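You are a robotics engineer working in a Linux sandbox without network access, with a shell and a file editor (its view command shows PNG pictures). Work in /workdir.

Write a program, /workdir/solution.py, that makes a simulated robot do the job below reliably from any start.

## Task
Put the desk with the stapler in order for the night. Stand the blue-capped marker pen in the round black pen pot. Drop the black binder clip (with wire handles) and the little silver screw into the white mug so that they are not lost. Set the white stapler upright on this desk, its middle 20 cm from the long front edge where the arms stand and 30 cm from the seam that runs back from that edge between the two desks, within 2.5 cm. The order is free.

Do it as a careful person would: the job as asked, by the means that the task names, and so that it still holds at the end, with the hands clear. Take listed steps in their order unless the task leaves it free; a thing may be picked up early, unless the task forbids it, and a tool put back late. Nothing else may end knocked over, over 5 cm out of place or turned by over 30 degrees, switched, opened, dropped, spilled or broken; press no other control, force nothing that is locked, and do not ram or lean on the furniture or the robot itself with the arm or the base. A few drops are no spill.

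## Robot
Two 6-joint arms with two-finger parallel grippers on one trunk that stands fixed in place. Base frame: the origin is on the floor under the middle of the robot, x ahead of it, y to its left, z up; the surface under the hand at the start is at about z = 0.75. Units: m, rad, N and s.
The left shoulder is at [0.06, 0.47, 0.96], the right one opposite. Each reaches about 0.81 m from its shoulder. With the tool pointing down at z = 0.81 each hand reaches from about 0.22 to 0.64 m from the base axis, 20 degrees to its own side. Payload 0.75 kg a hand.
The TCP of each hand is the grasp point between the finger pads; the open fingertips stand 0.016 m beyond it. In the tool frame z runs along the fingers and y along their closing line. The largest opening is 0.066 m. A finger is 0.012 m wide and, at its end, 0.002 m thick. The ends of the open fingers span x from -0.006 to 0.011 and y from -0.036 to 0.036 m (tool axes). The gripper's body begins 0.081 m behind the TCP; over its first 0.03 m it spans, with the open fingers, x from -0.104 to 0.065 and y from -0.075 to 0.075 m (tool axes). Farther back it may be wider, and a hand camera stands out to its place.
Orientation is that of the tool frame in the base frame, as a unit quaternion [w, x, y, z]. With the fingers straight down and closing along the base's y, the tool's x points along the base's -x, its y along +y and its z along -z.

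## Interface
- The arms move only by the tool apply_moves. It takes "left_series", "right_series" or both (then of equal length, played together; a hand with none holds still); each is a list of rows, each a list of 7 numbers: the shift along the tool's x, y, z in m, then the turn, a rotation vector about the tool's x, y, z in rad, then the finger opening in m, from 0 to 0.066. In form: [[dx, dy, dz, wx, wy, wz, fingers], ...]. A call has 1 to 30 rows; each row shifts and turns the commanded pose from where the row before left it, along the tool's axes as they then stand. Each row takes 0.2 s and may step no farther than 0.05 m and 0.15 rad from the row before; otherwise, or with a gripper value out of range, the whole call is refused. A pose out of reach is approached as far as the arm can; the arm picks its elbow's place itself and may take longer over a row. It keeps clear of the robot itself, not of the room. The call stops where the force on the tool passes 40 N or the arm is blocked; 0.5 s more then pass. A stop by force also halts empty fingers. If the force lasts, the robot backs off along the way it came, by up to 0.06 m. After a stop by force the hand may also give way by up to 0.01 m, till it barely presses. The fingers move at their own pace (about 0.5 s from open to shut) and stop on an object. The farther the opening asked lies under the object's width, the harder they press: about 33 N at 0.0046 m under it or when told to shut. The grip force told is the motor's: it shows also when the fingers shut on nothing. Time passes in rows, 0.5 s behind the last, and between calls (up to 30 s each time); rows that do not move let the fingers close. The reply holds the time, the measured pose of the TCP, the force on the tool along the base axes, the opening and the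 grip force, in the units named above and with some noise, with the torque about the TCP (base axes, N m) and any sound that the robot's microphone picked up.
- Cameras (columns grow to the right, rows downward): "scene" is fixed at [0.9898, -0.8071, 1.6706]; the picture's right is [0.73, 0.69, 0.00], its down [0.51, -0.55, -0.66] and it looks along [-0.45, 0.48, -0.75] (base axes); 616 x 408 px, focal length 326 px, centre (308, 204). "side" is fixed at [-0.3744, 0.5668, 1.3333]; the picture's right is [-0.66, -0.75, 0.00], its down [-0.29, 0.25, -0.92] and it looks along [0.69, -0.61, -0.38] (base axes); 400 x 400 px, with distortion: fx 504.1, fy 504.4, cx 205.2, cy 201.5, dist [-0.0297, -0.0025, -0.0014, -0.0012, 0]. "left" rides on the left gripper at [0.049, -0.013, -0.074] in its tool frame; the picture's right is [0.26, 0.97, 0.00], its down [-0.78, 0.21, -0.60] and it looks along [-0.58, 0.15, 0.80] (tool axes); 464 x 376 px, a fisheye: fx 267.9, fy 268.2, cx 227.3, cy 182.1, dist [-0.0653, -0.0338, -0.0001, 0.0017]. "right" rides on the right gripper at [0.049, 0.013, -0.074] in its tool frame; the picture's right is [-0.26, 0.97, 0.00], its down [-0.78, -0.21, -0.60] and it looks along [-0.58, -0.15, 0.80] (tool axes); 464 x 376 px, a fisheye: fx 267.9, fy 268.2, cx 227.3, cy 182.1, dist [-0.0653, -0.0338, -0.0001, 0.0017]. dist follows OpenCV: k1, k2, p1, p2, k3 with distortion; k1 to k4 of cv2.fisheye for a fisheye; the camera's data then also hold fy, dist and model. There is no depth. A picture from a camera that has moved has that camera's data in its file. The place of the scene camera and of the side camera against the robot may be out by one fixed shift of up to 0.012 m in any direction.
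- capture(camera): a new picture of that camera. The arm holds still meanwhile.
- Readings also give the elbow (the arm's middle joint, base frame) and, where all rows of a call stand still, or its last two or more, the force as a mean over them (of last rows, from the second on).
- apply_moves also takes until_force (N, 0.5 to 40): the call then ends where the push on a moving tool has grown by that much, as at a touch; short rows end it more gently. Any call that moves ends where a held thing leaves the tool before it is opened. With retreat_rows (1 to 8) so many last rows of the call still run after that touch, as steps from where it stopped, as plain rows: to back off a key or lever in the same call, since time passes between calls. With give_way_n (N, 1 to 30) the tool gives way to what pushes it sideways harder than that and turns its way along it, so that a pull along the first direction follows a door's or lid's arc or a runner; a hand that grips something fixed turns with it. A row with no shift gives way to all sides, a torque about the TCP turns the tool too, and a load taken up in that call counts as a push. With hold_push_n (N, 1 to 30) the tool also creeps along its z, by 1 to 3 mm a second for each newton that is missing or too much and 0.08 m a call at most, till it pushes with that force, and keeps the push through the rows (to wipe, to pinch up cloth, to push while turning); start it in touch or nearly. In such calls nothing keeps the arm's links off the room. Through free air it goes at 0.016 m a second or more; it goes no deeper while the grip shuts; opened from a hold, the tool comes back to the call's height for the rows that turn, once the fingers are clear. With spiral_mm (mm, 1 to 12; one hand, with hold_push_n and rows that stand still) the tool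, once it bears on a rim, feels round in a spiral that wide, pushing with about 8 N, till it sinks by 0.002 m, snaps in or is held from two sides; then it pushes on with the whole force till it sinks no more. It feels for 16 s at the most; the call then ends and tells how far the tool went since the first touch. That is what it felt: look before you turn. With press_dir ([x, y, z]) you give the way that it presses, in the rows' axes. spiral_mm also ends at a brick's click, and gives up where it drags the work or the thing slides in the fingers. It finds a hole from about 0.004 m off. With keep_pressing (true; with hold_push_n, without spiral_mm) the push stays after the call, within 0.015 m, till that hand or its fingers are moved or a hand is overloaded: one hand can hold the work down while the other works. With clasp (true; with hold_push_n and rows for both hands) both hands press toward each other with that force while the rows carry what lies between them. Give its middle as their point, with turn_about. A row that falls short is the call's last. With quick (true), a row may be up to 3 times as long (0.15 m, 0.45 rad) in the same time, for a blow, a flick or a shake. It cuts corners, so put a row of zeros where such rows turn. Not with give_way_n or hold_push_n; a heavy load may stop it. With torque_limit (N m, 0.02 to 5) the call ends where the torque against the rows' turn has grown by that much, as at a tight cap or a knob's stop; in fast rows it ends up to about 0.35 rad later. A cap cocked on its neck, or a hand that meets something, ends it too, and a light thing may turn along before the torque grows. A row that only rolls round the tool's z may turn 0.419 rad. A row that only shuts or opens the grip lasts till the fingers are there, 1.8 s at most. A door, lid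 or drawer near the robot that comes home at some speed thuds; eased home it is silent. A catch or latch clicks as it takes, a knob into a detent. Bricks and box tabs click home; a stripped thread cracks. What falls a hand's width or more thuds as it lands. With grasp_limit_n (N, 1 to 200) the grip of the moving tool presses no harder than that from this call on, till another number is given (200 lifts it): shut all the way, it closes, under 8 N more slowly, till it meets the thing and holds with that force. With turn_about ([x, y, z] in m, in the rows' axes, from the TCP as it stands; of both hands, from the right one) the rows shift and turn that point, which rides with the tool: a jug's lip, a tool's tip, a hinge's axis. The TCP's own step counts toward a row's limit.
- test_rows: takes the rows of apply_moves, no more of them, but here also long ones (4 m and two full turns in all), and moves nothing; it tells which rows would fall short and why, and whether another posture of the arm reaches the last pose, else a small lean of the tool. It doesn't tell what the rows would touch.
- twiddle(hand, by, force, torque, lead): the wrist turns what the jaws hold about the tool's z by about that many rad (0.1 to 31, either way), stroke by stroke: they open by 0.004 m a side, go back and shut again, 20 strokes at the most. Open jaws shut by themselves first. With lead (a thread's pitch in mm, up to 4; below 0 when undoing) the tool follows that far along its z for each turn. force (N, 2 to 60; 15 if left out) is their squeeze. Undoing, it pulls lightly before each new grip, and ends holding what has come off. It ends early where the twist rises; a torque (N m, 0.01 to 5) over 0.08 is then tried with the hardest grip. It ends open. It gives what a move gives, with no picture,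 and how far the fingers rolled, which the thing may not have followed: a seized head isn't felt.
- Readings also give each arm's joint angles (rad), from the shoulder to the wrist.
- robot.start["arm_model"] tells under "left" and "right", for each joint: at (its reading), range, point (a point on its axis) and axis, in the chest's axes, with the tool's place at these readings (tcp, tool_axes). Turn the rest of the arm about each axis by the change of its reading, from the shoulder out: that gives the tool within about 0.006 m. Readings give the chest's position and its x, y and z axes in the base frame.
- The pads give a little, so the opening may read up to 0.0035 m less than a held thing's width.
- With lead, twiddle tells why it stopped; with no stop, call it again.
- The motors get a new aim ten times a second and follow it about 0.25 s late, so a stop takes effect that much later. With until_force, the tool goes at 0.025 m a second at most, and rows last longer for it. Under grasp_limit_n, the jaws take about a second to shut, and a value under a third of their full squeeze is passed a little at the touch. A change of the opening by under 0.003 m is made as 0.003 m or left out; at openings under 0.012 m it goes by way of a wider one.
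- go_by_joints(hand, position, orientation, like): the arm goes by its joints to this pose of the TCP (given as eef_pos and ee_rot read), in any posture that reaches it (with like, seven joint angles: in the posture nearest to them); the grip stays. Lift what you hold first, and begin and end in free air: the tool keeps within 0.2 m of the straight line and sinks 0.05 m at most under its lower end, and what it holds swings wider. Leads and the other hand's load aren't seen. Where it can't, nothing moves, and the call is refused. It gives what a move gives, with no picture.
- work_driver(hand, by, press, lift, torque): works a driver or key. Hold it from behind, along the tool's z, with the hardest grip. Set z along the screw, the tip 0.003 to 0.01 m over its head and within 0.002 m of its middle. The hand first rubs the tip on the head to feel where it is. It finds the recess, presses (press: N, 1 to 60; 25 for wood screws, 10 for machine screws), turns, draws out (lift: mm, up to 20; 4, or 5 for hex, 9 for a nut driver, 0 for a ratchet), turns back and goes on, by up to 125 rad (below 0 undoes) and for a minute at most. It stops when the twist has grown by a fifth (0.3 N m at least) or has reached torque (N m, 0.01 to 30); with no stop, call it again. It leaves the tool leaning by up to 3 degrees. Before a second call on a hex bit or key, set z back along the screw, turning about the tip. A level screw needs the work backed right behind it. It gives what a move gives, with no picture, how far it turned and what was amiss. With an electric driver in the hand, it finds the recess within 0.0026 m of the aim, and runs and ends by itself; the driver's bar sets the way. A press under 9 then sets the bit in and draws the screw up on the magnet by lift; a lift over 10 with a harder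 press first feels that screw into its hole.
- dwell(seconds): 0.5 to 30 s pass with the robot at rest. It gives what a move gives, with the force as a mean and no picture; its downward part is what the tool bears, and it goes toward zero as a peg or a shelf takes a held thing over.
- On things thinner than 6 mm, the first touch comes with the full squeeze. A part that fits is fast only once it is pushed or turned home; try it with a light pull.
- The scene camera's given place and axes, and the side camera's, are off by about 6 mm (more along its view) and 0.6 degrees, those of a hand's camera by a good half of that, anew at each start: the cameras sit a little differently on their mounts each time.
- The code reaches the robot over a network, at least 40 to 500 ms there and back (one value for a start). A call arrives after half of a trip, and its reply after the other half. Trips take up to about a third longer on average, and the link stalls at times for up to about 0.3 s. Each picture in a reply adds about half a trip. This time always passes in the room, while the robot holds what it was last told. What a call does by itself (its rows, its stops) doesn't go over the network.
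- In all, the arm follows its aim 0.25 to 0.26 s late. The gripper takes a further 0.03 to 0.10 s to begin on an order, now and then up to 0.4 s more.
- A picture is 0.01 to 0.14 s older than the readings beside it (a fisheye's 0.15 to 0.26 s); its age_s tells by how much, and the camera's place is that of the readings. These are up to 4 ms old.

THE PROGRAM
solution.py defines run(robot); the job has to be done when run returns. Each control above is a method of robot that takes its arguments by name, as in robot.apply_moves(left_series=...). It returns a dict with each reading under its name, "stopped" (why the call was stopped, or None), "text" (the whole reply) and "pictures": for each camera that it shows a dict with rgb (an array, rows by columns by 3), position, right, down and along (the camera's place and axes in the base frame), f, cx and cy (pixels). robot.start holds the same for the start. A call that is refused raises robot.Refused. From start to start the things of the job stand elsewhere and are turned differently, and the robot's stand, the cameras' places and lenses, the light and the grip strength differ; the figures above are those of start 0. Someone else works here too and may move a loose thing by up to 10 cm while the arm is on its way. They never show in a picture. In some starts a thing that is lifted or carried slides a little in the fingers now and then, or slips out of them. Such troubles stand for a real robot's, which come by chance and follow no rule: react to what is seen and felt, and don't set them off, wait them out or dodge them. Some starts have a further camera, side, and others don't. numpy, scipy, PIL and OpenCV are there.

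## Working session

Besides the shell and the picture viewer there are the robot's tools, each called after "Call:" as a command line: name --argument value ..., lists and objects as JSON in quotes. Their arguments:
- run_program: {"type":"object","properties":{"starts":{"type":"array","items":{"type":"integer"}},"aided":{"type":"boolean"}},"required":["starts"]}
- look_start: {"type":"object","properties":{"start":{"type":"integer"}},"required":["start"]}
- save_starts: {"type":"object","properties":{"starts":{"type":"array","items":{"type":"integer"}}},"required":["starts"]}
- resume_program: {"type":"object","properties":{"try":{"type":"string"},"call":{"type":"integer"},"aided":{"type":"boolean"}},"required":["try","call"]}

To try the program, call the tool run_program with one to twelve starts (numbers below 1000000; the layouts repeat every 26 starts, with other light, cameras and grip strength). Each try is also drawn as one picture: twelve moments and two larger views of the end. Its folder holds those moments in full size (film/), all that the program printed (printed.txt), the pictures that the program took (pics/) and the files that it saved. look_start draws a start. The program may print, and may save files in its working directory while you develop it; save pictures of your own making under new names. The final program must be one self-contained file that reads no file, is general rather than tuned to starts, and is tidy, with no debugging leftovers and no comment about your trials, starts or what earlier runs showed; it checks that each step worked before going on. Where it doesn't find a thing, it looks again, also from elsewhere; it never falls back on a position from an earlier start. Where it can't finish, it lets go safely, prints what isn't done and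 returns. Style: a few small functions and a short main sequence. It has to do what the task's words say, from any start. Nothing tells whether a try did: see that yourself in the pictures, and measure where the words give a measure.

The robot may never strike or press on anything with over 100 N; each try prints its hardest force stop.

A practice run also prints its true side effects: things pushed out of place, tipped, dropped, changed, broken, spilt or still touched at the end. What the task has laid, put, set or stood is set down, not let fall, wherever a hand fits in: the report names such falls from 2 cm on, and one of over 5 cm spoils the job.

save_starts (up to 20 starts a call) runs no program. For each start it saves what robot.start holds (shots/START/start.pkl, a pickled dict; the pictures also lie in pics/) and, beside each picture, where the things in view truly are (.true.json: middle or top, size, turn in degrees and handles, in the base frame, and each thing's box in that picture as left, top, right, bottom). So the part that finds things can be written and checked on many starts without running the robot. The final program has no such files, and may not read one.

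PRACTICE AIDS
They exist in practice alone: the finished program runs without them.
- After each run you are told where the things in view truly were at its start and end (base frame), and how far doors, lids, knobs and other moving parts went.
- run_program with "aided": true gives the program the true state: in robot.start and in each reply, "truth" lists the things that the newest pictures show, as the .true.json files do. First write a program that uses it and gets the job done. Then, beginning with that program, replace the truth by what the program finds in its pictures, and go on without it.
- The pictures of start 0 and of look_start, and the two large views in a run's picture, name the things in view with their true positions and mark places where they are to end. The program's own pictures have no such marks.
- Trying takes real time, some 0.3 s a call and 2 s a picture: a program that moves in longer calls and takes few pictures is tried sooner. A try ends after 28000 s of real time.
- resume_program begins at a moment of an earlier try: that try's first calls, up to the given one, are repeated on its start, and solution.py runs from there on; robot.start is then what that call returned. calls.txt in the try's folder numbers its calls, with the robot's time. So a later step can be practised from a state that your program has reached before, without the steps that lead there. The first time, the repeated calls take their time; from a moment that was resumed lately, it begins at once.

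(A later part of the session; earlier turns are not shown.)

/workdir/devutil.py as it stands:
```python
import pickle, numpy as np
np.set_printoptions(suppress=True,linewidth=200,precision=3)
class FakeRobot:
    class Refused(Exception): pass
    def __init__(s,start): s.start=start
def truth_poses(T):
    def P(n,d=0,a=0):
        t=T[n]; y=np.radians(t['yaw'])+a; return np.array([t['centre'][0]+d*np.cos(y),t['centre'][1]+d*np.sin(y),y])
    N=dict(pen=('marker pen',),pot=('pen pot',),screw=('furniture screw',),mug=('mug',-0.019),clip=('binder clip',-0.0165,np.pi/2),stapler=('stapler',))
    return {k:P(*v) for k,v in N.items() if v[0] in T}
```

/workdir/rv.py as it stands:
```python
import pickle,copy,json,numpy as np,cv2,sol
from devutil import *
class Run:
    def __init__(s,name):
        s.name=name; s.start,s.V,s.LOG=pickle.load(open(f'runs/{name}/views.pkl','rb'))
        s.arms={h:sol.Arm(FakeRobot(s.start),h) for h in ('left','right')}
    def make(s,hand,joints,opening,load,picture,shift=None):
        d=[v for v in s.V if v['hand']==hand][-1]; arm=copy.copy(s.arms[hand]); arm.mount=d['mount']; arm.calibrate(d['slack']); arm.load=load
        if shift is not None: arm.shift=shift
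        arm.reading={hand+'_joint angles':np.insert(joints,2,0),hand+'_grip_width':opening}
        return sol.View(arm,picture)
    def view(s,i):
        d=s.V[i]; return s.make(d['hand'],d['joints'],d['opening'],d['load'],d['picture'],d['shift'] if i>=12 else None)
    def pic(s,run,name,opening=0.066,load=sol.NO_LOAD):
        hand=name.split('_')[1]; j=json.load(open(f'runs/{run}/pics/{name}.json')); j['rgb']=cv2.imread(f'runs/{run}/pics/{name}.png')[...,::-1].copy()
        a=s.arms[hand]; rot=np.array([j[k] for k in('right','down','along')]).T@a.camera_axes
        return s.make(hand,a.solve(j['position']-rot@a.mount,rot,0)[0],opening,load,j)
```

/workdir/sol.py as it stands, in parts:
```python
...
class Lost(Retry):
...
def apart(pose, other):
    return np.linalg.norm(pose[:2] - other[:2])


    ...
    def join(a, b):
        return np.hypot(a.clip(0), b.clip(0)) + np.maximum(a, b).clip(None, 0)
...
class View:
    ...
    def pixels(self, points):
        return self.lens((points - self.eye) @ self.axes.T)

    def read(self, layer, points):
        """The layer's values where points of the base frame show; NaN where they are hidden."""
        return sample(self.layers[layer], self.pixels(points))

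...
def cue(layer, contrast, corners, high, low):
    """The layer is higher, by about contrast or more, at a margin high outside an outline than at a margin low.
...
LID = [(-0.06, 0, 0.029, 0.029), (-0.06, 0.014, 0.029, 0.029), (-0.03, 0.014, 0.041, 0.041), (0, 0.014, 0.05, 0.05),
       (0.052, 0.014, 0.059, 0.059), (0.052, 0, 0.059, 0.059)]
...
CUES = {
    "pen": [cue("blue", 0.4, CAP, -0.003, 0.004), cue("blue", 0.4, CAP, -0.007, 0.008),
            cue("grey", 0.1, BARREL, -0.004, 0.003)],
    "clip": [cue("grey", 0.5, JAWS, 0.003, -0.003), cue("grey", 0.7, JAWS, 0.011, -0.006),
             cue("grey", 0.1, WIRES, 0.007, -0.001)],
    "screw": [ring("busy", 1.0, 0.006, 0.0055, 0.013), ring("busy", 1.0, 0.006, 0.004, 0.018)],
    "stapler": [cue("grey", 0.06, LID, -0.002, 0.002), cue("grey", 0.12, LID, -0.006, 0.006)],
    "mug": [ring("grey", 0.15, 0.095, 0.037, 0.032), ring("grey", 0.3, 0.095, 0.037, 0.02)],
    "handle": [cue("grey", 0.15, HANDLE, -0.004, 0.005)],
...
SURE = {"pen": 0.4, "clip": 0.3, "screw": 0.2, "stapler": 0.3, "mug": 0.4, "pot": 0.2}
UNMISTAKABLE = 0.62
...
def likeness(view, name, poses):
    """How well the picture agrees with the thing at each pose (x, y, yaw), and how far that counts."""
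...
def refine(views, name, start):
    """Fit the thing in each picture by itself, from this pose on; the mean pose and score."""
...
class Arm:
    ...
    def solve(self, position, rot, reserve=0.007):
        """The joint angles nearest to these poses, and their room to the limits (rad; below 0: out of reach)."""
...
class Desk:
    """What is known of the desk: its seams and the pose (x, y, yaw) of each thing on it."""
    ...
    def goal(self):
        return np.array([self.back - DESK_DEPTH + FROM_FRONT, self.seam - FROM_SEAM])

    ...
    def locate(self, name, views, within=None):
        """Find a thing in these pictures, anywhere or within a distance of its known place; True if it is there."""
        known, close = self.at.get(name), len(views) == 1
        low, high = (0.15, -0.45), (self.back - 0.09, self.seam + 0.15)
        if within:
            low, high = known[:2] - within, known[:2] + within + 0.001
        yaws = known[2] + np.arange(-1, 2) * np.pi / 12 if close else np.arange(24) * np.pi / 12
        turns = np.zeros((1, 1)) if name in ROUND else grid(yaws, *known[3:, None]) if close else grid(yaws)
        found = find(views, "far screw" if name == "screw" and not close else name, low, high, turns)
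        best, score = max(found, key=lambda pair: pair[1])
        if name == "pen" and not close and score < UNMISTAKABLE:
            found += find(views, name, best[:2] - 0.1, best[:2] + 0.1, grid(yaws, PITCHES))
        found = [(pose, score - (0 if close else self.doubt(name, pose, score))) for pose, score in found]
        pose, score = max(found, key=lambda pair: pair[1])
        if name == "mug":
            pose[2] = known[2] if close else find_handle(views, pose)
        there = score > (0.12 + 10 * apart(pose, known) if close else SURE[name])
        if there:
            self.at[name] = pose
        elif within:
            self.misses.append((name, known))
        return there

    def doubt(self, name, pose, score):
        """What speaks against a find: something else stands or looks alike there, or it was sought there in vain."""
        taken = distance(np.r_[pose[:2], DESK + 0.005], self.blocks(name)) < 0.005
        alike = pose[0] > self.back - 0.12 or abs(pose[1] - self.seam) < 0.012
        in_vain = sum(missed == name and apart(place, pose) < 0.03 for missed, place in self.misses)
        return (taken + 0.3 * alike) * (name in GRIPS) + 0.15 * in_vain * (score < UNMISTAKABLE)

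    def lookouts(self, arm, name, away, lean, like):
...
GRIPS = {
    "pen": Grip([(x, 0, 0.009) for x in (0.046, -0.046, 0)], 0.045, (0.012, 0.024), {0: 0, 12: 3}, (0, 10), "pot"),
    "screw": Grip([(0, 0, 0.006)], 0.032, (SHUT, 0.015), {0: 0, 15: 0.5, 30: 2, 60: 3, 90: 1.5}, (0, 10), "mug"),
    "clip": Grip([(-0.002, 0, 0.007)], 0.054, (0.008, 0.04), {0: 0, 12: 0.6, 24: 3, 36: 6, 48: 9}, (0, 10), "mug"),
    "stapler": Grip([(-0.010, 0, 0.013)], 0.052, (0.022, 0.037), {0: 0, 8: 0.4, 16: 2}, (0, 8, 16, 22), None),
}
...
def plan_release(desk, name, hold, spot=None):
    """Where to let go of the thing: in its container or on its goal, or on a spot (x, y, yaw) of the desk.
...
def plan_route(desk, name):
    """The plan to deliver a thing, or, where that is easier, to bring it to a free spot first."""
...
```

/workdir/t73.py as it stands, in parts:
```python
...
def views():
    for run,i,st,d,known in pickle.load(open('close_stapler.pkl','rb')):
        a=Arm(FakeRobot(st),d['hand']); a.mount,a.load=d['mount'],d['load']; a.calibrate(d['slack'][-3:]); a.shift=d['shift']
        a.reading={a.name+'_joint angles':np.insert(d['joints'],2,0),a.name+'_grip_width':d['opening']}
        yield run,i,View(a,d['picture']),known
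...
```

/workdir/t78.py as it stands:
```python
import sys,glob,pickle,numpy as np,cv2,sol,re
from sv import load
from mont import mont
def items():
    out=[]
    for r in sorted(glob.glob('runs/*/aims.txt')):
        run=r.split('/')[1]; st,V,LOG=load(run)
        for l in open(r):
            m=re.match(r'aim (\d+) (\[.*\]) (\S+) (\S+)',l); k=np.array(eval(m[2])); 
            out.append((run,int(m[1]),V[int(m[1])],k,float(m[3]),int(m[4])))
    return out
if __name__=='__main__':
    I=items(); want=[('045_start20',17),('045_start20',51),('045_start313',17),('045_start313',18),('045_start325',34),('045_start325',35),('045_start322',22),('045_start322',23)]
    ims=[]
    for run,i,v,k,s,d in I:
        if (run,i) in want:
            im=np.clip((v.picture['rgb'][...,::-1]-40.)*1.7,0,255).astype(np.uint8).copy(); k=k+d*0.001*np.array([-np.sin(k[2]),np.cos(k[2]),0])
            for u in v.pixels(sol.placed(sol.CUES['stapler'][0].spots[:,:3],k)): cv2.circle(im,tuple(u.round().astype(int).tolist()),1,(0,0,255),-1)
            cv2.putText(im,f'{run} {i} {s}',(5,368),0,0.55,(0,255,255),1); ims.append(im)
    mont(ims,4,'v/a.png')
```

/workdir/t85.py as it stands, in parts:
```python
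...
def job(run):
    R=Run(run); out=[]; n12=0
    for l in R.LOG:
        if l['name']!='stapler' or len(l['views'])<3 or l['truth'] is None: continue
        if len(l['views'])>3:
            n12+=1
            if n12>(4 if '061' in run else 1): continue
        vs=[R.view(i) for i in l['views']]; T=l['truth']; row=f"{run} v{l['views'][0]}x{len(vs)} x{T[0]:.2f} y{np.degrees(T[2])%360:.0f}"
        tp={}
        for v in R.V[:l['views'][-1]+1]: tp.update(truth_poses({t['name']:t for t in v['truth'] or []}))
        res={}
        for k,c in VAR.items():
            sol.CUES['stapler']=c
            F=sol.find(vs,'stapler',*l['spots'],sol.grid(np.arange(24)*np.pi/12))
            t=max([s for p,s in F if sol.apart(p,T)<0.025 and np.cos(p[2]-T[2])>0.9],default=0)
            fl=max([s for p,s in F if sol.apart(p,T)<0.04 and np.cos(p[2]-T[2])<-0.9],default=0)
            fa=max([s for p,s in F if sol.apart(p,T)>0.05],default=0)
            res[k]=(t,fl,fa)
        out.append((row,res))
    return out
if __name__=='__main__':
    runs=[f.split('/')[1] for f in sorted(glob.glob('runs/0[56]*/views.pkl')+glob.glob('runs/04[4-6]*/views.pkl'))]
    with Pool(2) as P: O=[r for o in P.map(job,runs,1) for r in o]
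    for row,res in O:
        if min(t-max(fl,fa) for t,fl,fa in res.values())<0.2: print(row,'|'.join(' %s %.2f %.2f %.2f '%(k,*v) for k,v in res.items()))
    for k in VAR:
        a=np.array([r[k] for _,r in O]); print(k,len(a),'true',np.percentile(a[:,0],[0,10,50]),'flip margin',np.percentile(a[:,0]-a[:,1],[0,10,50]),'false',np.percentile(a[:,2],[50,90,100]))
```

```bash
cd /workdir && ls runs/0[56]*/views.pkl runs/04[4-6]*/views.pkl | wc -l && python - <<'E'
import re
s=open('t85.py').read()
s=s.replace("        out.append((row,res))\n","        out.append((row,res)); print(row,'|'.join(' %s %.2f %.2f %.2f '%(k,*v) for k,v in res.items()),flush=True)\n")
s=s.replace("runs=[f.split('/')[1] for f in sorted(glob.glob('runs/0[56]*/views.pkl')+glob.glob('runs/04[4-6]*/views.pkl'))]","runs=[f.split('/')[1] for f in sorted(glob.glob('runs/0[56]*/views.pkl')+glob.glob('runs/04[4-6]*/views.pkl'))][::-1]")
s=s.replace("    for row,res in O:\n        if min(t-max(fl,fa) for t,fl,fa in res.values())<0.2: print(row,'|'.join(' %s %.2f %.2f %.2f '%(k,*v) for k,v in res.items()))\n","    pickle.dump(O,open('t85.pkl','wb'))\n")
open('t85.py','w').write(s)
E
OMP_NUM_THREADS=1 OPENBLAS_NUM_THREADS=1 nohup python t85.py > t85.out 2>&1 &
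sleep 400; cat /workdir/t85.out
```

```text
23
061_start362 v0x12 x0.62 y279  A 0.82 0.54 0.34 | B 0.73 0.48 0.24 | C 0.74 0.50 0.25 | D 0.70 0.47 0.22 
061_start361 v0x12 x0.62 y279  A 0.77 0.57 0.25 | B 0.72 0.55 0.25 | C 0.74 0.56 0.27 | D 0.60 0.56 0.29 
061_start362 v32x3 x0.62 y279  A 0.78 0.39 0.35 | B 0.73 0.44 0.27 | C 0.73 0.45 0.27 | D 0.73 0.47 0.28 
061_start362 v37x3 x0.35 y121  A 0.30 0.00 0.15 | B 0.35 0.00 0.12 | C 0.35 0.00 0.15 | D 0.44 0.00 0.20 
061_start361 v18x12 x0.62 y279  A 0.75 0.50 0.23 | B 0.69 0.53 0.19 | C 0.70 0.55 0.20 | D 0.69 0.55 0.20 
061_start361 v48x3 x0.62 y279  A 0.79 0.51 0.43 | B 0.75 0.47 0.25 | C 0.75 0.49 0.31 | D 0.70 0.47 0.31 
061_start361 v53x3 x0.35 y88  A 0.24 0.00 0.36 | B 0.34 0.00 0.19 | C 0.37 0.00 0.22 | D 0.48 0.00 0.20 
059_start352 v0x12 x0.67 y279  A 0.83 0.50 0.39 | B 0.77 0.44 0.42 | C 0.77 0.44 0.39 | D 0.72 0.42 0.42 
059_start352 v33x3 x0.67 y279  A 0.89 0.44 0.44 | B 0.88 0.42 0.37 | C 0.88 0.44 0.38 | D 0.90 0.44 0.35 
059_start352 v38x3 x0.41 y223  A 0.69 0.39 0.14 | B 0.69 0.33 0.15 | C 0.70 0.34 0.17 | D 0.74 0.32 0.17 
061_start361 v56x12 x0.35 y88  A 0.23 0.27 0.17 | B 0.33 0.26 0.18 | C 0.34 0.28 0.23 | D 0.31 0.36 0.25 
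059_start326 v0x12 x0.67 y279  A 0.87 0.45 0.38 | B 0.78 0.44 0.42 | C 0.79 0.44 0.36 | D 0.75 0.46 0.41 
059_start326 v48x3 x0.67 y279  A 0.87 0.45 0.47 | B 0.88 0.52 0.46 | C 0.89 0.49 0.49 | D 0.91 0.52 0.47 
059_start326 v53x3 x0.41 y224  A 0.68 0.37 0.16 | B 0.66 0.32 0.14 | C 0.67 0.31 0.18 | D 0.70 0.13 0.19 
061_start361 v68x12 x0.35 y88  A 0.28 0.44 0.42 | B 0.38 0.42 0.37 | C 0.44 0.42 0.30 | D 0.45 0.45 0.30 
```

```bash
cd /workdir && grep -n "PLAN stapler" -A60 runs/061_start362/trace.txt | grep -v "# miss" | cut -c1-170 | head -90; sleep 480; tail -n +16 t85.out
```

```text
514:PLAN stapler left cost 3.76 point (-10,0,13) tilt 16 roll -8 (615,143,770) None
515-    #256 t398 go_by l n1 d(0,0,0) p (544,224,952) F (-17,7,-3) w 65.9  
516-    #257 t400 go_by l n1 d(0,0,0) p (576,190,928) F (-20,10,-3) w 65.9  
517-    #258 t402 go_by l n1 d(0,0,0) p (596,163,898) F (-25,15,-3) w 65.9  
518-    #259 t409 apply l n30 d(-14,10,47) p (595,162,853) F (4,-3,6) w 65.9  
519-  swung to (596,162,853)
520-    #260 t411 apply l n3 d(0,0,0) p (594,162,851) F (-6,3,3) w 51.9  
521-  look 35 left
522-  stapler close 35 0.86 (0,0,0)
523-    #262 t412 apply l n2 d(8,-12,-25) p (596,164,853) F (11,-6,-4) w 51.9  
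525-  glide off (0,1,-2)
526-    #263 t414 apply l n2 d(-4,9,27) p (597,161,848) F (-25,14,-0) w 51.9  
528-    #264 t415 apply l n2 d(-2,-5,5) p (601,159,843) F (-26,13,-1) w 51.9  
530-    #265 t416 apply l n2 d(6,3,5) p (603,155,840) F (-26,15,0) w 51.9  
532-    #266 t418 apply l n2 d(-1,-4,5) p (606,154,835) F (-27,14,-1) w 51.9  
534-    #267 t419 apply l n2 d(5,2,5) p (608,150,831) F (-28,16,0) w 51.9  
536-    #268 t421 apply l n2 d(1,-2,5) p (611,148,826) F (-29,16,1) w 51.9  
538-    #269 t422 apply l n2 d(2,-1,5) p (614,146,822) F (-28,17,1) w 51.9  
540-    #270 t423 apply l n2 d(2,-0,5) p (616,142,817) F (-29,18,1) w 51.9  
542-  feel False off (2,-0,-2) herr (1)
543-  look 36 left
544-  stapler close 36 0.69 (0,0,0)
545-    #272 t425 apply l n2 d(10,-7,-27) p (616,142,820) F (28,-16,-4) w 51.9  
547-  glide off (0,-1,1)
548-    #273 t427 apply l n2 d(-16,9,33) p (614,142,815) F (-4,2,3) w 51.9  
550-    #274 t428 apply l n2 d(1,-3,-1) p (617,144,812) F (-29,16,2) w 51.9  
552-    #275 t429 apply l n2 d(15,-3,-24) p (614,140,810) F (28,-16,-6) w 51.9  
554-    #276 t431 apply l n2 d(-5,-2,5) p (614,142,808) F (33,-18,-5) w 51.9  
556-    #277 t432 apply l n2 d(-13,7,28) p (615,144,803) F (-27,15,3) w 51.9  
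558-    #278 t433 apply l n2 d(5,3,3) p (616,140,802) F (-11,7,4) w 51.9  
560-    #279 t435 apply l n2 d(-7,4,7) p (613,142,794) F (7,-3,4) w 51.9  
562-    #280 t436 apply l n2 d(1,-5,-2) p (616,143,795) F (-30,16,1) w 51.9  
564-    #281 t437 apply l n2 d(13,-6,-24) p (614,142,794) F (23,-12,-6) w 51.9  
566-    #282 t439 apply l n2 d(-15,7,29) p (615,142,789) F (-30,16,2) w 51.9  
568-    #283 t440 apply l n2 d(2,-2,-6) p (616,143,788) F (16,-8,0) w 51.9  
570-    #284 t441 apply l n2 d(11,-2,-15) p (613,140,786) F (25,-14,-7) w 51.9  
572-    #285 t443 apply l n2 d(-17,6,29) p (615,142,782) F (-27,14,3) w 51.9  
574-    #286 t444 apply l n2 d(2,1,3) p (618,142,781) F (5,-2,4) w 51.9  
059_start196 v0x12 x0.67 y279  A 0.82 0.44 0.37 | B 0.72 0.40 0.36 | C 0.73 0.41 0.37 | D 0.72 0.36 0.33 
059_start196 v33x3 x0.67 y279  A 0.92 0.49 0.46 | B 0.77 0.48 0.35 | C 0.78 0.50 0.36 | D 0.79 0.46 0.37 
059_start196 v38x3 x0.40 y225  A 0.67 0.34 0.15 | B 0.66 0.23 0.15 | C 0.67 0.22 0.19 | D 0.69 0.00 0.18 
058_start352 v0x12 x0.67 y279  A 0.85 0.48 0.42 | B 0.75 0.44 0.40 | C 0.76 0.44 0.41 | D 0.73 0.42 0.45 
058_start352 v33x3 x0.67 y279  A 0.89 0.56 0.48 | B 0.72 0.54 0.42 | C 0.72 0.53 0.43 | D 0.91 0.50 0.44 
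058_start352 v50x3 x0.66 y288  A 0.93 0.46 0.38 | B 0.90 0.47 0.41 | C 0.91 0.49 0.42 | D 0.91 0.51 0.43 
058_start352 v67x3 x0.66 y292  A 0.93 0.46 0.38 | B 0.91 0.46 0.35 | C 0.91 0.45 0.25 | D 0.92 0.47 0.26 
058_start352 v84x3 x0.65 y301  A 0.93 0.47 0.36 | B 0.91 0.43 0.29 | C 0.91 0.43 0.32 | D 0.91 0.43 0.29 
058_start352 v101x3 x0.65 y301  A 0.93 0.47 0.36 | B 0.89 0.47 0.26 | C 0.90 0.45 0.28 | D 0.89 0.37 0.30 
058_start352 v118x3 x0.64 y310  A 0.94 0.52 0.28 | B 0.91 0.51 0.25 | C 0.92 0.53 0.26 | D 0.92 0.54 0.25 
058_start349 v0x12 x0.62 y279  A 0.90 0.59 0.22 | B 0.89 0.56 0.21 | C 0.90 0.57 0.23 | D 0.90 0.54 0.25 
058_start349 v33x3 x0.62 y279  A 0.90 0.56 0.29 | B 0.87 0.53 0.21 | C 0.88 0.54 0.23 | D 0.39 0.51 0.26 
058_start349 v38x3 x0.35 y181  A 0.62 0.31 0.21 | B 0.60 0.25 0.15 | C 0.62 0.23 0.23 | D 0.66 0.00 0.26 
057_start352 v0x12 x0.67 y279  A 0.87 0.48 0.43 | B 0.74 0.45 0.42 | C 0.77 0.51 0.43 | D 0.73 0.49 0.38 
057_start352 v33x3 x0.67 y279  A 0.88 0.48 0.44 | B 0.87 0.46 0.37 | C 0.89 0.45 0.39 | D 0.91 0.46 0.31 
057_start352 v38x3 x0.41 y225  A 0.70 0.41 0.16 | B 0.68 0.33 0.15 | C 0.69 0.32 0.19 | D 0.72 0.00 0.19 
052_start345 v0x12 x0.62 y279  A 0.80 0.61 0.22 | B 0.73 0.57 0.21 | C 0.73 0.58 0.19 | D 0.72 0.55 0.21 
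052_start345 v33x3 x0.62 y279  A 0.90 0.62 0.39 | B 0.74 0.55 0.33 | C 0.74 0.37 0.32 | D 0.75 0.37 0.19 
052_start345 v50x3 x0.59 y282  A 0.92 0.50 0.34 | B 0.72 0.30 0.34 | C 0.73 0.31 0.34 | D 0.54 0.25 0.31 
052_start345 v55x3 x0.35 y210  A 0.69 0.36 0.25 | B 0.67 0.00 0.29 | C 0.68 0.00 0.29 | D 0.69 0.00 0.33 
A 35 true [0.231 0.43  0.832] flip margin [-0.16   0.216  0.335] false [0.358 0.443 0.479]
B 35 true [0.327 0.468 0.727] flip margin [-0.041  0.165  0.343] false [0.267 0.419 0.463]
C 35 true [0.34  0.513 0.739] flip margin [0.027 0.165 0.346] false [0.278 0.412 0.49 ]
D 35 true [0.31  0.46  0.724] flip margin [-0.128  0.079  0.376] false [0.287 0.428 0.471]
```

```bash
cd /workdir && grep -n "PICKED stapler" -A40 runs/061_start362/trace.txt | grep -v "# miss" | cut -c1-150 | head -30; grep -n "find .* 0 12\|seam\|handle" runs/061_start362/trace.txt | head -14; grep -n "PLAN stapler" runs/061_start361/trace.txt;  grep -n "find .* 0 12\|seam\|handle" runs/061_start361/trace.txt | head -14; ls runs/061_start362 runs/061_start362/film
```

```text
599:PICKED stapler w 27.6
600-    #298 t468 apply l n30 d(22,-6,-154) p (591,160,927) F (7,-2,-8) w 27.6  left joints allow a turn about the tool's z of: [5.411, -0.698] stops 
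601-    #299 t474 apply l n30 d(69,94,-6) p (472,130,928) F (22,-18,-1) w 27.6  left joints allow a turn about the tool's z of: [4.014, -1.92] stops s
602-    #300 t477 go_by l n1 d(0,0,0) p (358,136,921) F (16,-18,-3) w 27.6  
603-    #301 t478 go_by l n1 d(0,0,0) p (357,136,794) F (2,-4,3) w 27.6  
604-  swung to (357,136,793)
605-    #302 t479 apply l n2 d(-1,3,-18) p (358,139,792) F (2,-2,-9) w 27.6  left joints allow a turn about the tool's z of: [2.793, -3.142] stops so 
607-    #303 t481 apply l n2 d(-5,-5,-10) p (356,134,796) F (3,-1,-10) w 27.6  left joints allow a turn about the tool's z of: [2.793, -3.142] stops s
609-  glide off (-3,-2,1)
610-    #304 t482 apply l n2 d(4,-0,23) p (356,134,792) F (1,-3,-1) w 27.6  left joints allow a turn about the tool's z of: [2.793, -3.142] stops so f
612-    #305 t484 apply l n2 d(-6,-1,6) p (357,133,790) F (-11,15,7) w 27.6  left joints allow a turn about the tool's z of: [2.793, -3.142] stops so 
614-    #306 t485 apply l n2 d(5,-0,9) p (357,133,789) F (6,-6,11) w 27.6  left joints allow a turn about the tool's z of: [2.793, -3.142] stops so fa
616-    #307 t486 apply l n2 d(-0,-1,4) p (357,133,788) F (4,-4,13) w 27.6  left joints allow a turn about the tool's z of: [2.793, -3.142] stops so f
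618-    #308 t487 apply l n2 d(-1,1,-8) p (357,133,788) F (-8,9,6) w 27.6  left joints allow a turn about the tool's z of: [2.793, -3.142] stops so fa
620-  feel True off (-1,-4,38) herr (-0)
621-    #309 t490 apply l n3 d(0,0,0) p (357,133,788) F (5,-5,0) w 47.6  left joints allow a turn about the tool's z of: [2.793, -3.142] stops so far:
622-    #310 t492 apply l n8 d(18,8,-92) p (358,135,858) F (0,0,-8) w 47.6  left joints allow a turn about the tool's z of: [2.793, -3.142] stops so f
624-  glide off (0,-1,-2)
625-    #311 t494 apply l n3 d(0,0,0) p (358,135,860) F (-2,1,-9) w 65.7  left joints allow a turn about the tool's z of: [2.793, -3.142] stops so far
626-SET_DOWN stapler None
627-    #312 t496 go_by l n1 d(0,0,0) p (358,135,899) F (-1,1,-8) w 65.7  
628-    #313 t498 go_by l n1 d(0,0,0) p (302,217,1015) F (9,-11,4) w 65.7  
629-  swung to (301,217,1015)
630-  look 37 left
631-    #315 t500 go_by l n1 d(0,0,0) p (358,202,1021) F (-12,9,-7) w 65.7  
632-    #316 t502 go_by l n1 d(0,0,0) p (415,200,1015) F (-17,10,-6) w 65.7  
633-  swung to (416,199,1016)
634-  look 38 left
635-    #318 t505 go_by l n1 d(0,0,0) p (373,163,1011) F (18,-14,4) w 65.7  
636-    #319 t507 go_by l n1 d(0,0,0) p (329,131,1012) F (14,-17,4) w 65.7  
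44:seam (451)
45:seam (760)
46:  find pot 0 12 -> (448,-146) (0) score 0.62 next 0.14 err (-0,2) 0
47:  find mug 0 12 -> (509,212) (0) score 0.83 next 0.46 err (-1,-0) 0
48:handle -169 -169.0
49:  find stapler 0 12 -> (619,130) (279) score 0.82 next 0.34 err (-0,0) 0
50:  find pen 0 12 -> (324,-79) (235) score 0.82 next 0.55 err (-1,-0) 0
51:  find clip 0 12 -> (369,79) (106) score 0.84 next 0.44 err (0,2) 1
52:  find screw 0 12 -> (371,370) (0) score 0.74 next 0.49 err (2,-4) 0
65:seam (451)
66:seam (763)
668:PLAN stapler left cost 0.30 point (-10,0,13) tilt 16 roll 0 (621,297,769) None
45:seam (511)
46:seam (762)
47:  find pot 0 12 -> (606,-76) (0) score 0.54 next 0.12 err (-6,4) 0
48:  find mug 0 12 -> (483,207) (0) score 0.72 next 0.38 err (-4,1) 0
49:handle -60 -62.0
50:  find stapler 0 12 -> (614,292) (281) score 0.77 next 0.25 err (-11,11) 2
51:  find pen 0 12 -> (294,-58) (247) score 0.81 next 0.51 err (-1,6) -1
52:  find clip 0 12 -> (385,44) (195) score 0.86 next 0.49 err (-4,4) 1
53:  find screw 0 12 -> (236,353) (0) score 0.67 next 0.49 err (-10,4) 0
66:seam (505)
67:seam (763)
211:handle -60 -62.0
831:handle -60 -62.0
877:handle -63 -62.0
runs/061_start362:
calls.pkl
calls.txt
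film
film.png
pics
printed.txt
solution.py
trace.txt
views.pkl

runs/061_start362/film:
00_0s.png
01_24s.png
02_73s.png
03_97s.png
04_124s.png
05_156s.png
06_184s.png
07_230s.png
08_285s.png
09_354s.png
10_436s.png
11_514s.png
```

```bash
cd /workdir && cat > t86.py <<'E'
from rv import *
import sys
cases={'061_start362':dict(seam=.451,back=.763,at=dict(pot=[.448,-.146,0],mug=[.509,.212,np.radians(-169)],stapler=[.619,.130,np.radians(279)])),
'061_start361':dict(seam=.505,back=.763,at=dict(pot=[.606,-.076,0],mug=[.483,.207,np.radians(-60)],stapler=[.623,.285,np.radians(279)]))}
for run,c in cases.items():
    R=Run(run); desk=sol.Desk(FakeRobot(R.start)); desk.seam,desk.back=c['seam'],c['back']; desk.at={k:np.array(v) for k,v in c['at'].items()}
    plan=sol.plan_route(desk,'stapler'); hold=plan.hold; arm=hold.arm
    j=arm.solve(plan.grasp.stops[1],plan.grasp.rot)[0]; arm.reading=dict(arm.reading); arm.reading['left_joint angles']=np.insert(j,2,0)
    print(run,plan.cost,hold.rot.round(2),j.round(2))
    for yaw in range(0,360,15):
        m=sol.plan_release(desk,'stapler',hold,np.r_[desk.goal(),np.radians(yaw)])
        print(yaw,m and round(m.cost,2),m and arm.solve(m.stops[0],m.rot)[0].round(2))
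E
python t86.py
```

```text
061_start362 3.5966989639941818 [[ 0.91 -0.    0.41]
 [-0.   -1.   -0.  ]
 [ 0.41  0.   -0.91]] [0.43 1.05 0.7  0.34 1.12 2.19]
0 18.44 [ 1.03  0.5   2.02 -0.77  0.53 -1.46]
15 14.06 [ 1.06  0.55  1.92 -0.67  0.68 -1.29]
30 1.17 [ 1.07  0.6   1.8  -0.58  0.83 -1.13]
45 0.18 [ 1.06  0.66  1.68 -0.49  0.98 -0.98]
60 0.17 [ 1.04  0.72  1.56 -0.41  1.11 -0.83]
75 0.16 [ 1.01  0.77  1.45 -0.32  1.23 -0.67]
90 0.15 [ 0.97  0.82  1.35 -0.24  1.33 -0.5 ]
105 0.14 [ 0.92  0.86  1.27 -0.16  1.4  -0.33]
120 0.13 [ 0.87  0.88  1.22 -0.07  1.45 -0.15]
135 0.22 [0.83 0.89 1.21 0.02 1.46 0.03]
150 1.07 [0.78 0.88 1.24 0.1  1.43 0.22]
165 1.29 [0.73 0.85 1.3  0.19 1.38 0.4 ]
180 12.93 [0.69 0.81 1.38 0.27 1.29 0.57]
195 None None
210 None None
225 1.52 [0.61 0.64 1.73 0.53 0.92 1.04]
240 1.08 [0.6  0.58 1.85 0.62 0.78 1.19]
255 1.3 [0.62 0.53 1.96 0.71 0.63 1.35]
270 0.81 [0.65 0.48 2.05 0.8  0.47 1.53]
285 0.53 [0.7  0.45 2.13 0.84 0.32 1.76]
300 None None
315 None None
330 4.52 [ 0.92  0.44  2.16 -0.79  0.23 -1.99]
345 14.34 [ 0.99  0.46  2.1  -0.83  0.37 -1.66]
061_start361 0.5506542954506054 [[ 0.96 -0.    0.28]
 [-0.   -1.   -0.  ]
 [ 0.28  0.   -0.96]] [0.2  0.92 0.93 0.28 1.21 1.84]
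0 1.63 [ 0.88  0.41  2.14 -0.5   0.46 -1.82]
15 1.35 [ 0.91  0.45  2.07 -0.49  0.57 -1.56]
30 0.57 [ 0.93  0.48  2.   -0.45  0.68 -1.34]
45 0.19 [ 0.92  0.52  1.92 -0.4   0.78 -1.14]
60 0.17 [ 0.91  0.56  1.83 -0.34  0.88 -0.95]
75 0.16 [ 0.89  0.6   1.76 -0.27  0.97 -0.76]
90 0.14 [ 0.86  0.63  1.69 -0.21  1.04 -0.58]
105 0.55 [ 0.83  0.66  1.64 -0.14  1.1  -0.4 ]
120 1.05 [ 0.79  0.67  1.61 -0.08  1.13 -0.22]
135 1.07 [ 0.75  0.68  1.59 -0.01  1.15 -0.03]
150 1.4 [0.71 0.68 1.6  0.06 1.14 0.15]
165 None None
180 None None
195 None None
210 3.22 [0.58 0.57 1.81 0.32 0.91 0.89]
225 1.02 [0.56 0.54 1.89 0.38 0.82 1.07]
240 1.05 [0.56 0.5  1.97 0.43 0.71 1.27]
255 0.59 [0.57 0.46 2.05 0.48 0.61 1.48]
270 0.09 [0.59 0.42 2.12 0.5  0.5  1.73]
285 0.29 [0.63 0.4  2.17 0.47 0.39 2.04]
300 0.55 [0.67 0.38 2.21 0.34 0.31 2.46]
315 None None
330 1.11 [ 0.79  0.37  2.22 -0.26  0.29 -2.64]
345 1.66 [ 0.84  0.39  2.19 -0.44  0.36 -2.16]
```

```bash
cd /workdir && cat > t87.py <<'E'
from rv import *
rows=[]
for run,ids in (('061_start362',[37,38,39]),('061_start361',[53,54,55])):
    R=Run(run); row=[]
    for i in ids:
        v=R.view(i); T=truth_poses({t['name']:t for t in R.V[i]['truth']})['stapler']
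        c=v.pixels(np.r_[T[:2],0.78]).astype(int)
        im=np.pad(v.picture['rgb'],((100,100),(100,100),(0,0)))[c[1]+20:c[1]+180,c[0]+20:c[0]+180]
        row.append(cv2.resize(im,None,fx=3,fy=3,interpolation=cv2.INTER_CUBIC))
    rows.append(np.hstack(row))
cv2.imwrite('v/a.png',np.vstack(rows)[...,::-1])
E
python t87.py
```

```text
(no output)
```

View /workdir/v/a.png

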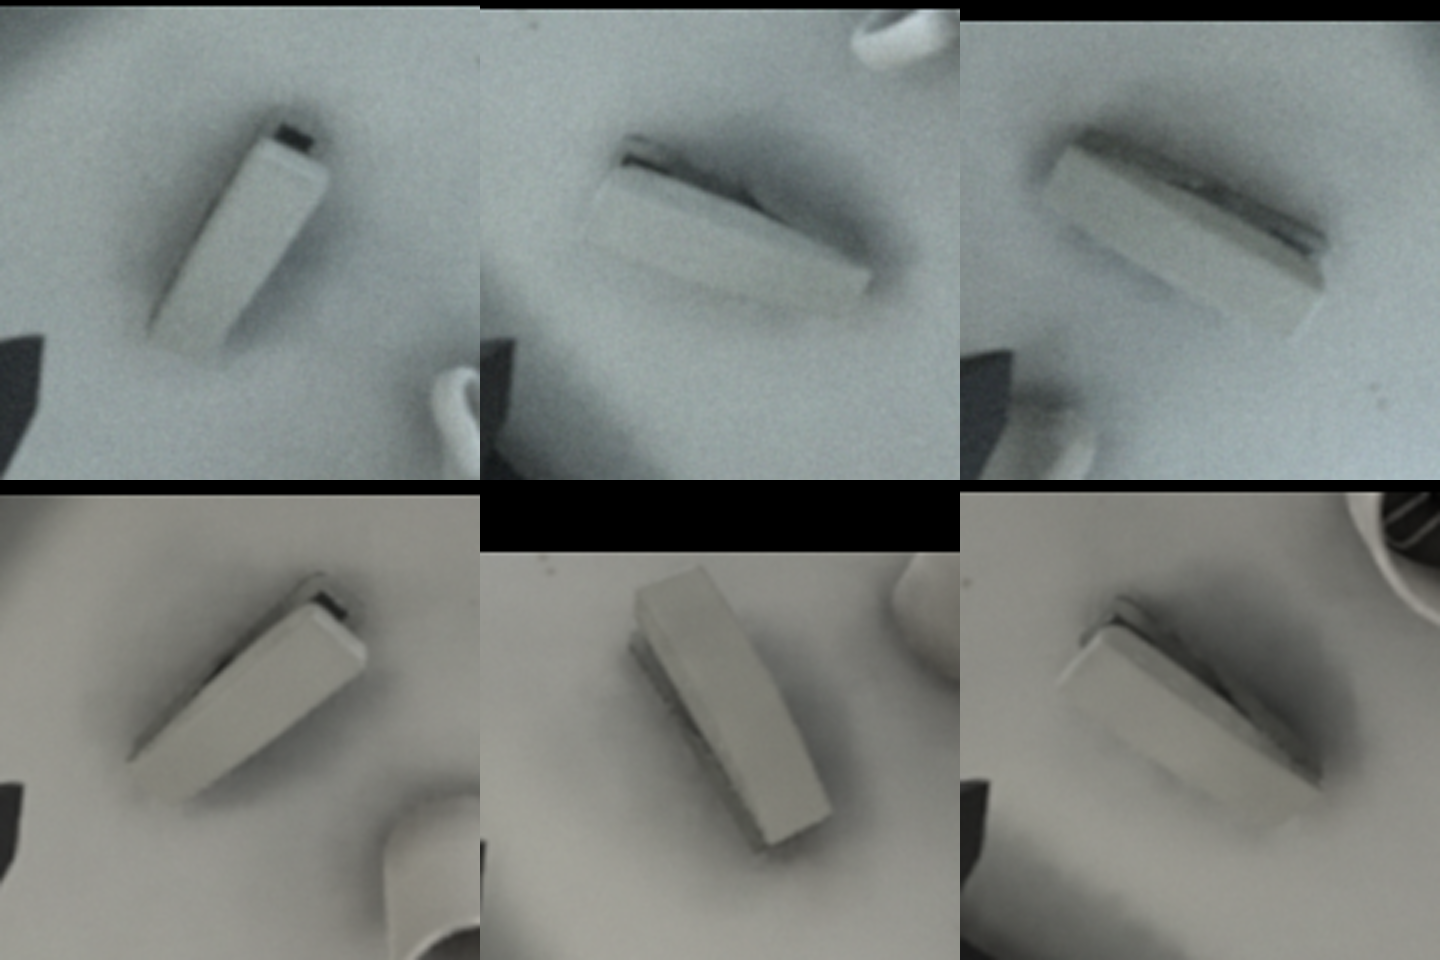

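```bash
cd /workdir && cat > t88.py <<'E'
from rv import *
import glob,sys
from sol import cue,LID
from multiprocessing import Pool
cv2.setNumThreads(1)
base=list(sol.CUES['stapler'])[:2]
busy=cue('busy',0.07,LID,0,-0.009)
FOOT=[(-0.06,0,0,0),(-0.06,0.016,0,0),(0,0.016,0,0),(0.058,0.016,0,0),(0.058,0,0,0)]
SINGLE={'g1':[base[0]],'g2':[base[1]],'busy':[busy],'blue':[cue('blue',0.015,LID,0.005,-0.006)],'shadow':[cue('grey',0.05,FOOT,0.025,0.005)]}
def job(run):
    R=Run(run); n12=0
    for l in R.LOG:
        if l['name']!='stapler' or len(l['views'])<3 or l['truth'] is None: continue
        if len(l['views'])>3:
            n12+=1
            if n12>(4 if '061' in run else 1): continue
        vs=[R.view(i) for i in l['views']]; T=l['truth']; row=f"{run} v{l['views'][0]}x{len(vs)} x{T[0]:.2f} y{np.degrees(T[2])%360:.0f}"
        res={k:[] for k in SINGLE}; W=[]
        for v in vs:
            sol.CUES['stapler']=base+[busy]
            w=sol.likeness(v,'stapler',T[None])[1][0]
            if w<0.1: continue
            p,s=sol.refine([v],'stapler',T); W.append(w)
            for k,c in SINGLE.items():
                sol.CUES['stapler']=c; res[k].append(sol.likeness(v,'stapler',p[None])[0][0])
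        print(row,' '.join('%s %.2f'%(k,np.average(v,0,W)) for k,v in res.items()),flush=True)
if __name__=='__main__':
    runs=[f.split('/')[1] for f in sorted(glob.glob('runs/0[3456]*/views.pkl'))][::-1]
    with Pool(2) as P: P.map(job,runs,1)
E
OMP_NUM_THREADS=1 timeout 500 python t88.py > t88.out 2>&1; grep -v "y279" t88.out | sort -t y -k2 -n | cut -c1-110 | head -70; grep y279 t88.out | head -8; tail -3 t88.out
```

```text
061_start361 v53x3 x0.35 y88 g1 0.25 g2 0.10 busy 0.69 blue 0.57 shadow 0.14
061_start361 v56x12 x0.35 y88 g1 0.19 g2 0.09 busy 0.61 blue 0.52 shadow 0.48
061_start361 v68x12 x0.35 y88 g1 0.38 g2 0.26 busy 0.56 blue 0.50 shadow 0.50
061_start362 v37x3 x0.35 y121 g1 0.35 g2 0.21 busy 0.59 blue 0.06 shadow 0.14
058_start349 v38x3 x0.35 y181 g1 0.69 g2 0.54 busy 0.68 blue -0.33 shadow -0.11
030_start157 v37x3 x0.35 y195 g1 0.77 g2 0.62 busy 0.66 blue -0.37 shadow -0.11
033_start224 v37x3 x0.30 y195 g1 0.89 g2 0.74 busy 0.78 blue -0.19 shadow -0.34
033_start233 v37x3 x0.40 y208 g1 0.62 g2 0.48 busy 0.54 blue -0.42 shadow -0.38
052_start345 v55x3 x0.35 y210 g1 0.76 g2 0.64 busy 0.69 blue -0.36 shadow -0.21
059_start352 v38x3 x0.41 y223 g1 0.77 g2 0.65 busy 0.77 blue -0.21 shadow -0.09
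059_start326 v53x3 x0.41 y224 g1 0.77 g2 0.62 busy 0.68 blue -0.18 shadow 0.00
030_start196 v52x3 x0.41 y225 g1 0.78 g2 0.67 busy 0.81 blue -0.22 shadow 0.00
057_start352 v38x3 x0.41 y225 g1 0.79 g2 0.64 busy 0.71 blue -0.24 shadow -0.09
059_start196 v38x3 x0.40 y225 g1 0.75 g2 0.62 busy 0.69 blue -0.22 shadow 0.01
033_start230 v37x3 x0.34 y254 g1 0.73 g2 0.67 busy 0.54 blue -0.44 shadow -0.19
033_start231 v37x3 x0.36 y268 g1 0.88 g2 0.77 busy 0.70 blue -0.53 shadow -0.13
052_start345 v50x3 x0.59 y282 g1 0.56 g2 0.55 busy 0.69 blue -0.21 shadow -0.01
058_start352 v50x3 x0.66 y288 g1 0.97 g2 0.93 busy 0.90 blue -0.38 shadow 0.09
058_start352 v67x3 x0.66 y292 g1 0.97 g2 0.93 busy 0.97 blue -0.38 shadow 0.08
058_start352 v101x3 x0.65 y301 g1 0.98 g2 0.94 busy 0.82 blue -0.40 shadow 0.22
058_start352 v84x3 x0.65 y301 g1 0.98 g2 0.93 busy 0.90 blue -0.46 shadow 0.23
058_start352 v118x3 x0.64 y310 g1 0.99 g2 0.95 busy 0.91 blue -0.12 shadow -0.18
061_start361 v0x12 x0.62 y279 g1 0.13 g2 0.11 busy 0.05 blue -0.64 shadow -0.34
061_start362 v0x12 x0.62 y279 g1 0.83 g2 0.84 busy 0.60 blue -0.32 shadow 0.09
061_start362 v32x3 x0.62 y279 g1 0.82 g2 0.75 busy 0.70 blue -0.30 shadow 0.10
061_start361 v18x12 x0.62 y279 g1 0.13 g2 0.10 busy 0.08 blue -0.62 shadow -0.31
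061_start361 v48x3 x0.62 y279 g1 0.88 g2 0.87 busy 0.75 blue -0.71 shadow 0.14
059_start352 v0x12 x0.67 y279 g1 0.91 g2 0.91 busy 0.67 blue -0.42 shadow 0.22
059_start352 v33x3 x0.67 y279 g1 0.95 g2 0.89 busy 0.91 blue -0.24 shadow 0.04
059_start326 v0x12 x0.67 y279 g1 0.92 g2 0.90 busy 0.70 blue -0.49 shadow 0.24
030_start157 v33x3 x0.62 y279 g1 0.83 g2 0.77 busy 0.85 blue -0.46 shadow 0.29
030_start196 v52x3 x0.41 y225 g1 0.78 g2 0.67 busy 0.81 blue -0.22 shadow 0.00
030_start157 v37x3 x0.35 y195 g1 0.77 g2 0.62 busy 0.66 blue -0.37 shadow -0.11
```

```bash
cd /workdir && cat devutil.py; ls shots | tr '\n' ' '; grep -l "plan_transfer\|plan_route" t[5-8]*.py; sed -n 1,40p t80.py
```

```text
import pickle, numpy as np
np.set_printoptions(suppress=True,linewidth=200,precision=3)
class FakeRobot:
    class Refused(Exception): pass
    def __init__(s,start): s.start=start
def truth_poses(T):
    def P(n,d=0,a=0):
        t=T[n]; y=np.radians(t['yaw'])+a; return np.array([t['centre'][0]+d*np.cos(y),t['centre'][1]+d*np.sin(y),y])
    N=dict(pen=('marker pen',),pot=('pen pot',),screw=('furniture screw',),mug=('mug',-0.019),clip=('binder clip',-0.0165,np.pi/2),stapler=('stapler',))
    return {k:P(*v) for k,v in N.items() if v[0] in T}
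0 1 10 11 12 13 14 15 16 17 18 19 2 20 21 22 23 24 25 3 4 5 6 7 8 9 t51.py
t56.py
t71.py
t74.py
t8.py
t86.py
import numpy as np,sol,cv2,pickle
from sol import *
from devutil import *
from t78 import items
I=[x[:4] for x in items()]
for run,i,st,d,pose in pickle.load(open('close_stapler.pkl','rb')):
    a=sol.Arm(FakeRobot(st),d['hand']); a.mount,a.load=d['mount'],d['load']; a.calibrate(d['slack'][-3:]); a.shift=d['shift'] if np.any(d.get('shift',0)) else a.shift
    a.reading={a.name+'_joint angles':np.insert(d['joints'],2,0),a.name+'_grip_width':d['opening']}
    I.append((run,i,sol.View(a,d['picture']),pose))
R=[];rng=np.random.default_rng(0);N=[]
for run,i,v,k in I:
    n=np.array([-np.sin(k[2]),np.cos(k[2]),0]); t=np.array([np.cos(k[2]),np.sin(k[2]),0])
    p,s=fit_stapler(v,k); o=gaussian_filter1d(likeness(v,'stapler',k+np.outer(np.arange(-.015,.015,.001),n))[0],1)
    R.append((round(float(s),2),round((p-k)@n*1000),round(float(o.max()),2),int(o.argmax()-15),run,i))
    if s>0.3:
        for _ in range(10):
            lat=rng.choice([-1,1])*rng.uniform(0.012,0.08); q=p+lat*n+rng.uniform(-.06,.06)*t; p2,s2=fit_stapler(v,q)
            o=gaussian_filter1d(likeness(v,'stapler',q+np.outer(np.arange(-.015,.015,.001),n))[0],1)
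            N.append((abs(lat),s2>0.2+10*apart(p2,q) and abs((p2-p)@n)>0.008, o.max()>0.12 and abs(lat+(o.argmax()-15)/1000)>0.008))
print(len(R)); print(*sorted(R)[:14],sep='\n'); print('disagree',*[r for r in R if abs(r[1]-r[3])>3],sep='\n')
print('offsets',np.sort([abs(r[1]) for r in R if r[0]>.3])[-10:], 'mean diff',np.mean([r[1]-r[3] for r in R if r[0]>.3]))
N=np.array(N); print('wrongly accepted new/old, near',N[N[:,0]<0.043,1:].mean(0),'far',N[N[:,0]>0.043,1:].mean(0))
```

```bash
cd /workdir && cat t74.py | head -30; python - <<'E'
s=open('sol.py').read()
def rep(a,b):
    global s
    assert s.count(a)==1,a
    s=s.replace(a,b)
rep('''    "stapler": [cue("grey", 0.06, LID, -0.002, 0.002), cue("grey", 0.12, LID, -0.006, 0.006)],
''','''    "stapler": [cue("grey", 0.06, LID, -0.002, 0.002), cue("grey", 0.12, LID, -0.006, 0.006),
                cue("busy", 0.07, LID, 0, -0.009)],
''')
rep('''        found = [(pose, score - (0 if close else self.doubt(name, pose, score))) for pose, score in found]
''','''        if name in GRIPS and not close:
            found = [(pose, score - self.doubt(name, pose, score)) for pose, score in found]
''')
rep('''        there = score > (0.12 + 10 * apart(pose, known) if close else SURE[name])
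''','''        there = within and score > 0.12 + 10 * apart(pose, known) or not close and score > SURE[name]
''')
rep('''        return (taken + 0.3 * alike) * (name in GRIPS) + 0.15 * in_vain * (score < UNMISTAKABLE)
''','''        return taken + 0.3 * alike + 0.15 * in_vain * (score < UNMISTAKABLE)
''')
open('sol.py','w').write(s)
E
```

```text
from sv import *
from sol import *
import time
st,V,LOG=load(sys.argv[1]); d=Desk(FakeRobot(st)); d.back,d.seam=0.714,0.4
L=[l for l in LOG if l['name']=='pen' and len(l['views'])>1]
for l in [L[int(k)] for k in sys.argv[2:]]:
    views=[V[i] for i in l['views']]; T={t['name']:t for v in views for t in v.truth or []}; d.at=truth_poses(T); T=T['marker pen']
    print(l['views'][0],'true',T['centre'],T['yaw'],T['tilt'],'flat %.2f'%l['score'],end=' '); t=time.time()
    r=sorted(find(views,'pen',l['pose'][:2]-0.1,l['pose'][:2]+0.1,grid(np.arange(24)*np.pi/12,PITCHES)),key=lambda a:-a[1])
    print('%.0fs'%(time.time()-t),[(*(p[:2]*1e3).round().astype(int).tolist(),*np.degrees(wrap(p[2:])).round().astype(int).tolist(),round(float(s),2)) for p,s in r[:3]],flush=True)
    d.at['pen']=r[0][0]
    try:
        c,h,g,spot=plan_route(d,'pen'); print('   ',h.arm.name,'%.1f %.1f'%(c,g.cost),h.point,'tilt %.0f'%np.degrees(np.arcsin(h.rot[2,0])),g.stops[0],'z',g.rot[:,2],spot,'load z %.3f'%load_of('pen',h)[:,2].min())
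    except Retry as e: print(e)
```

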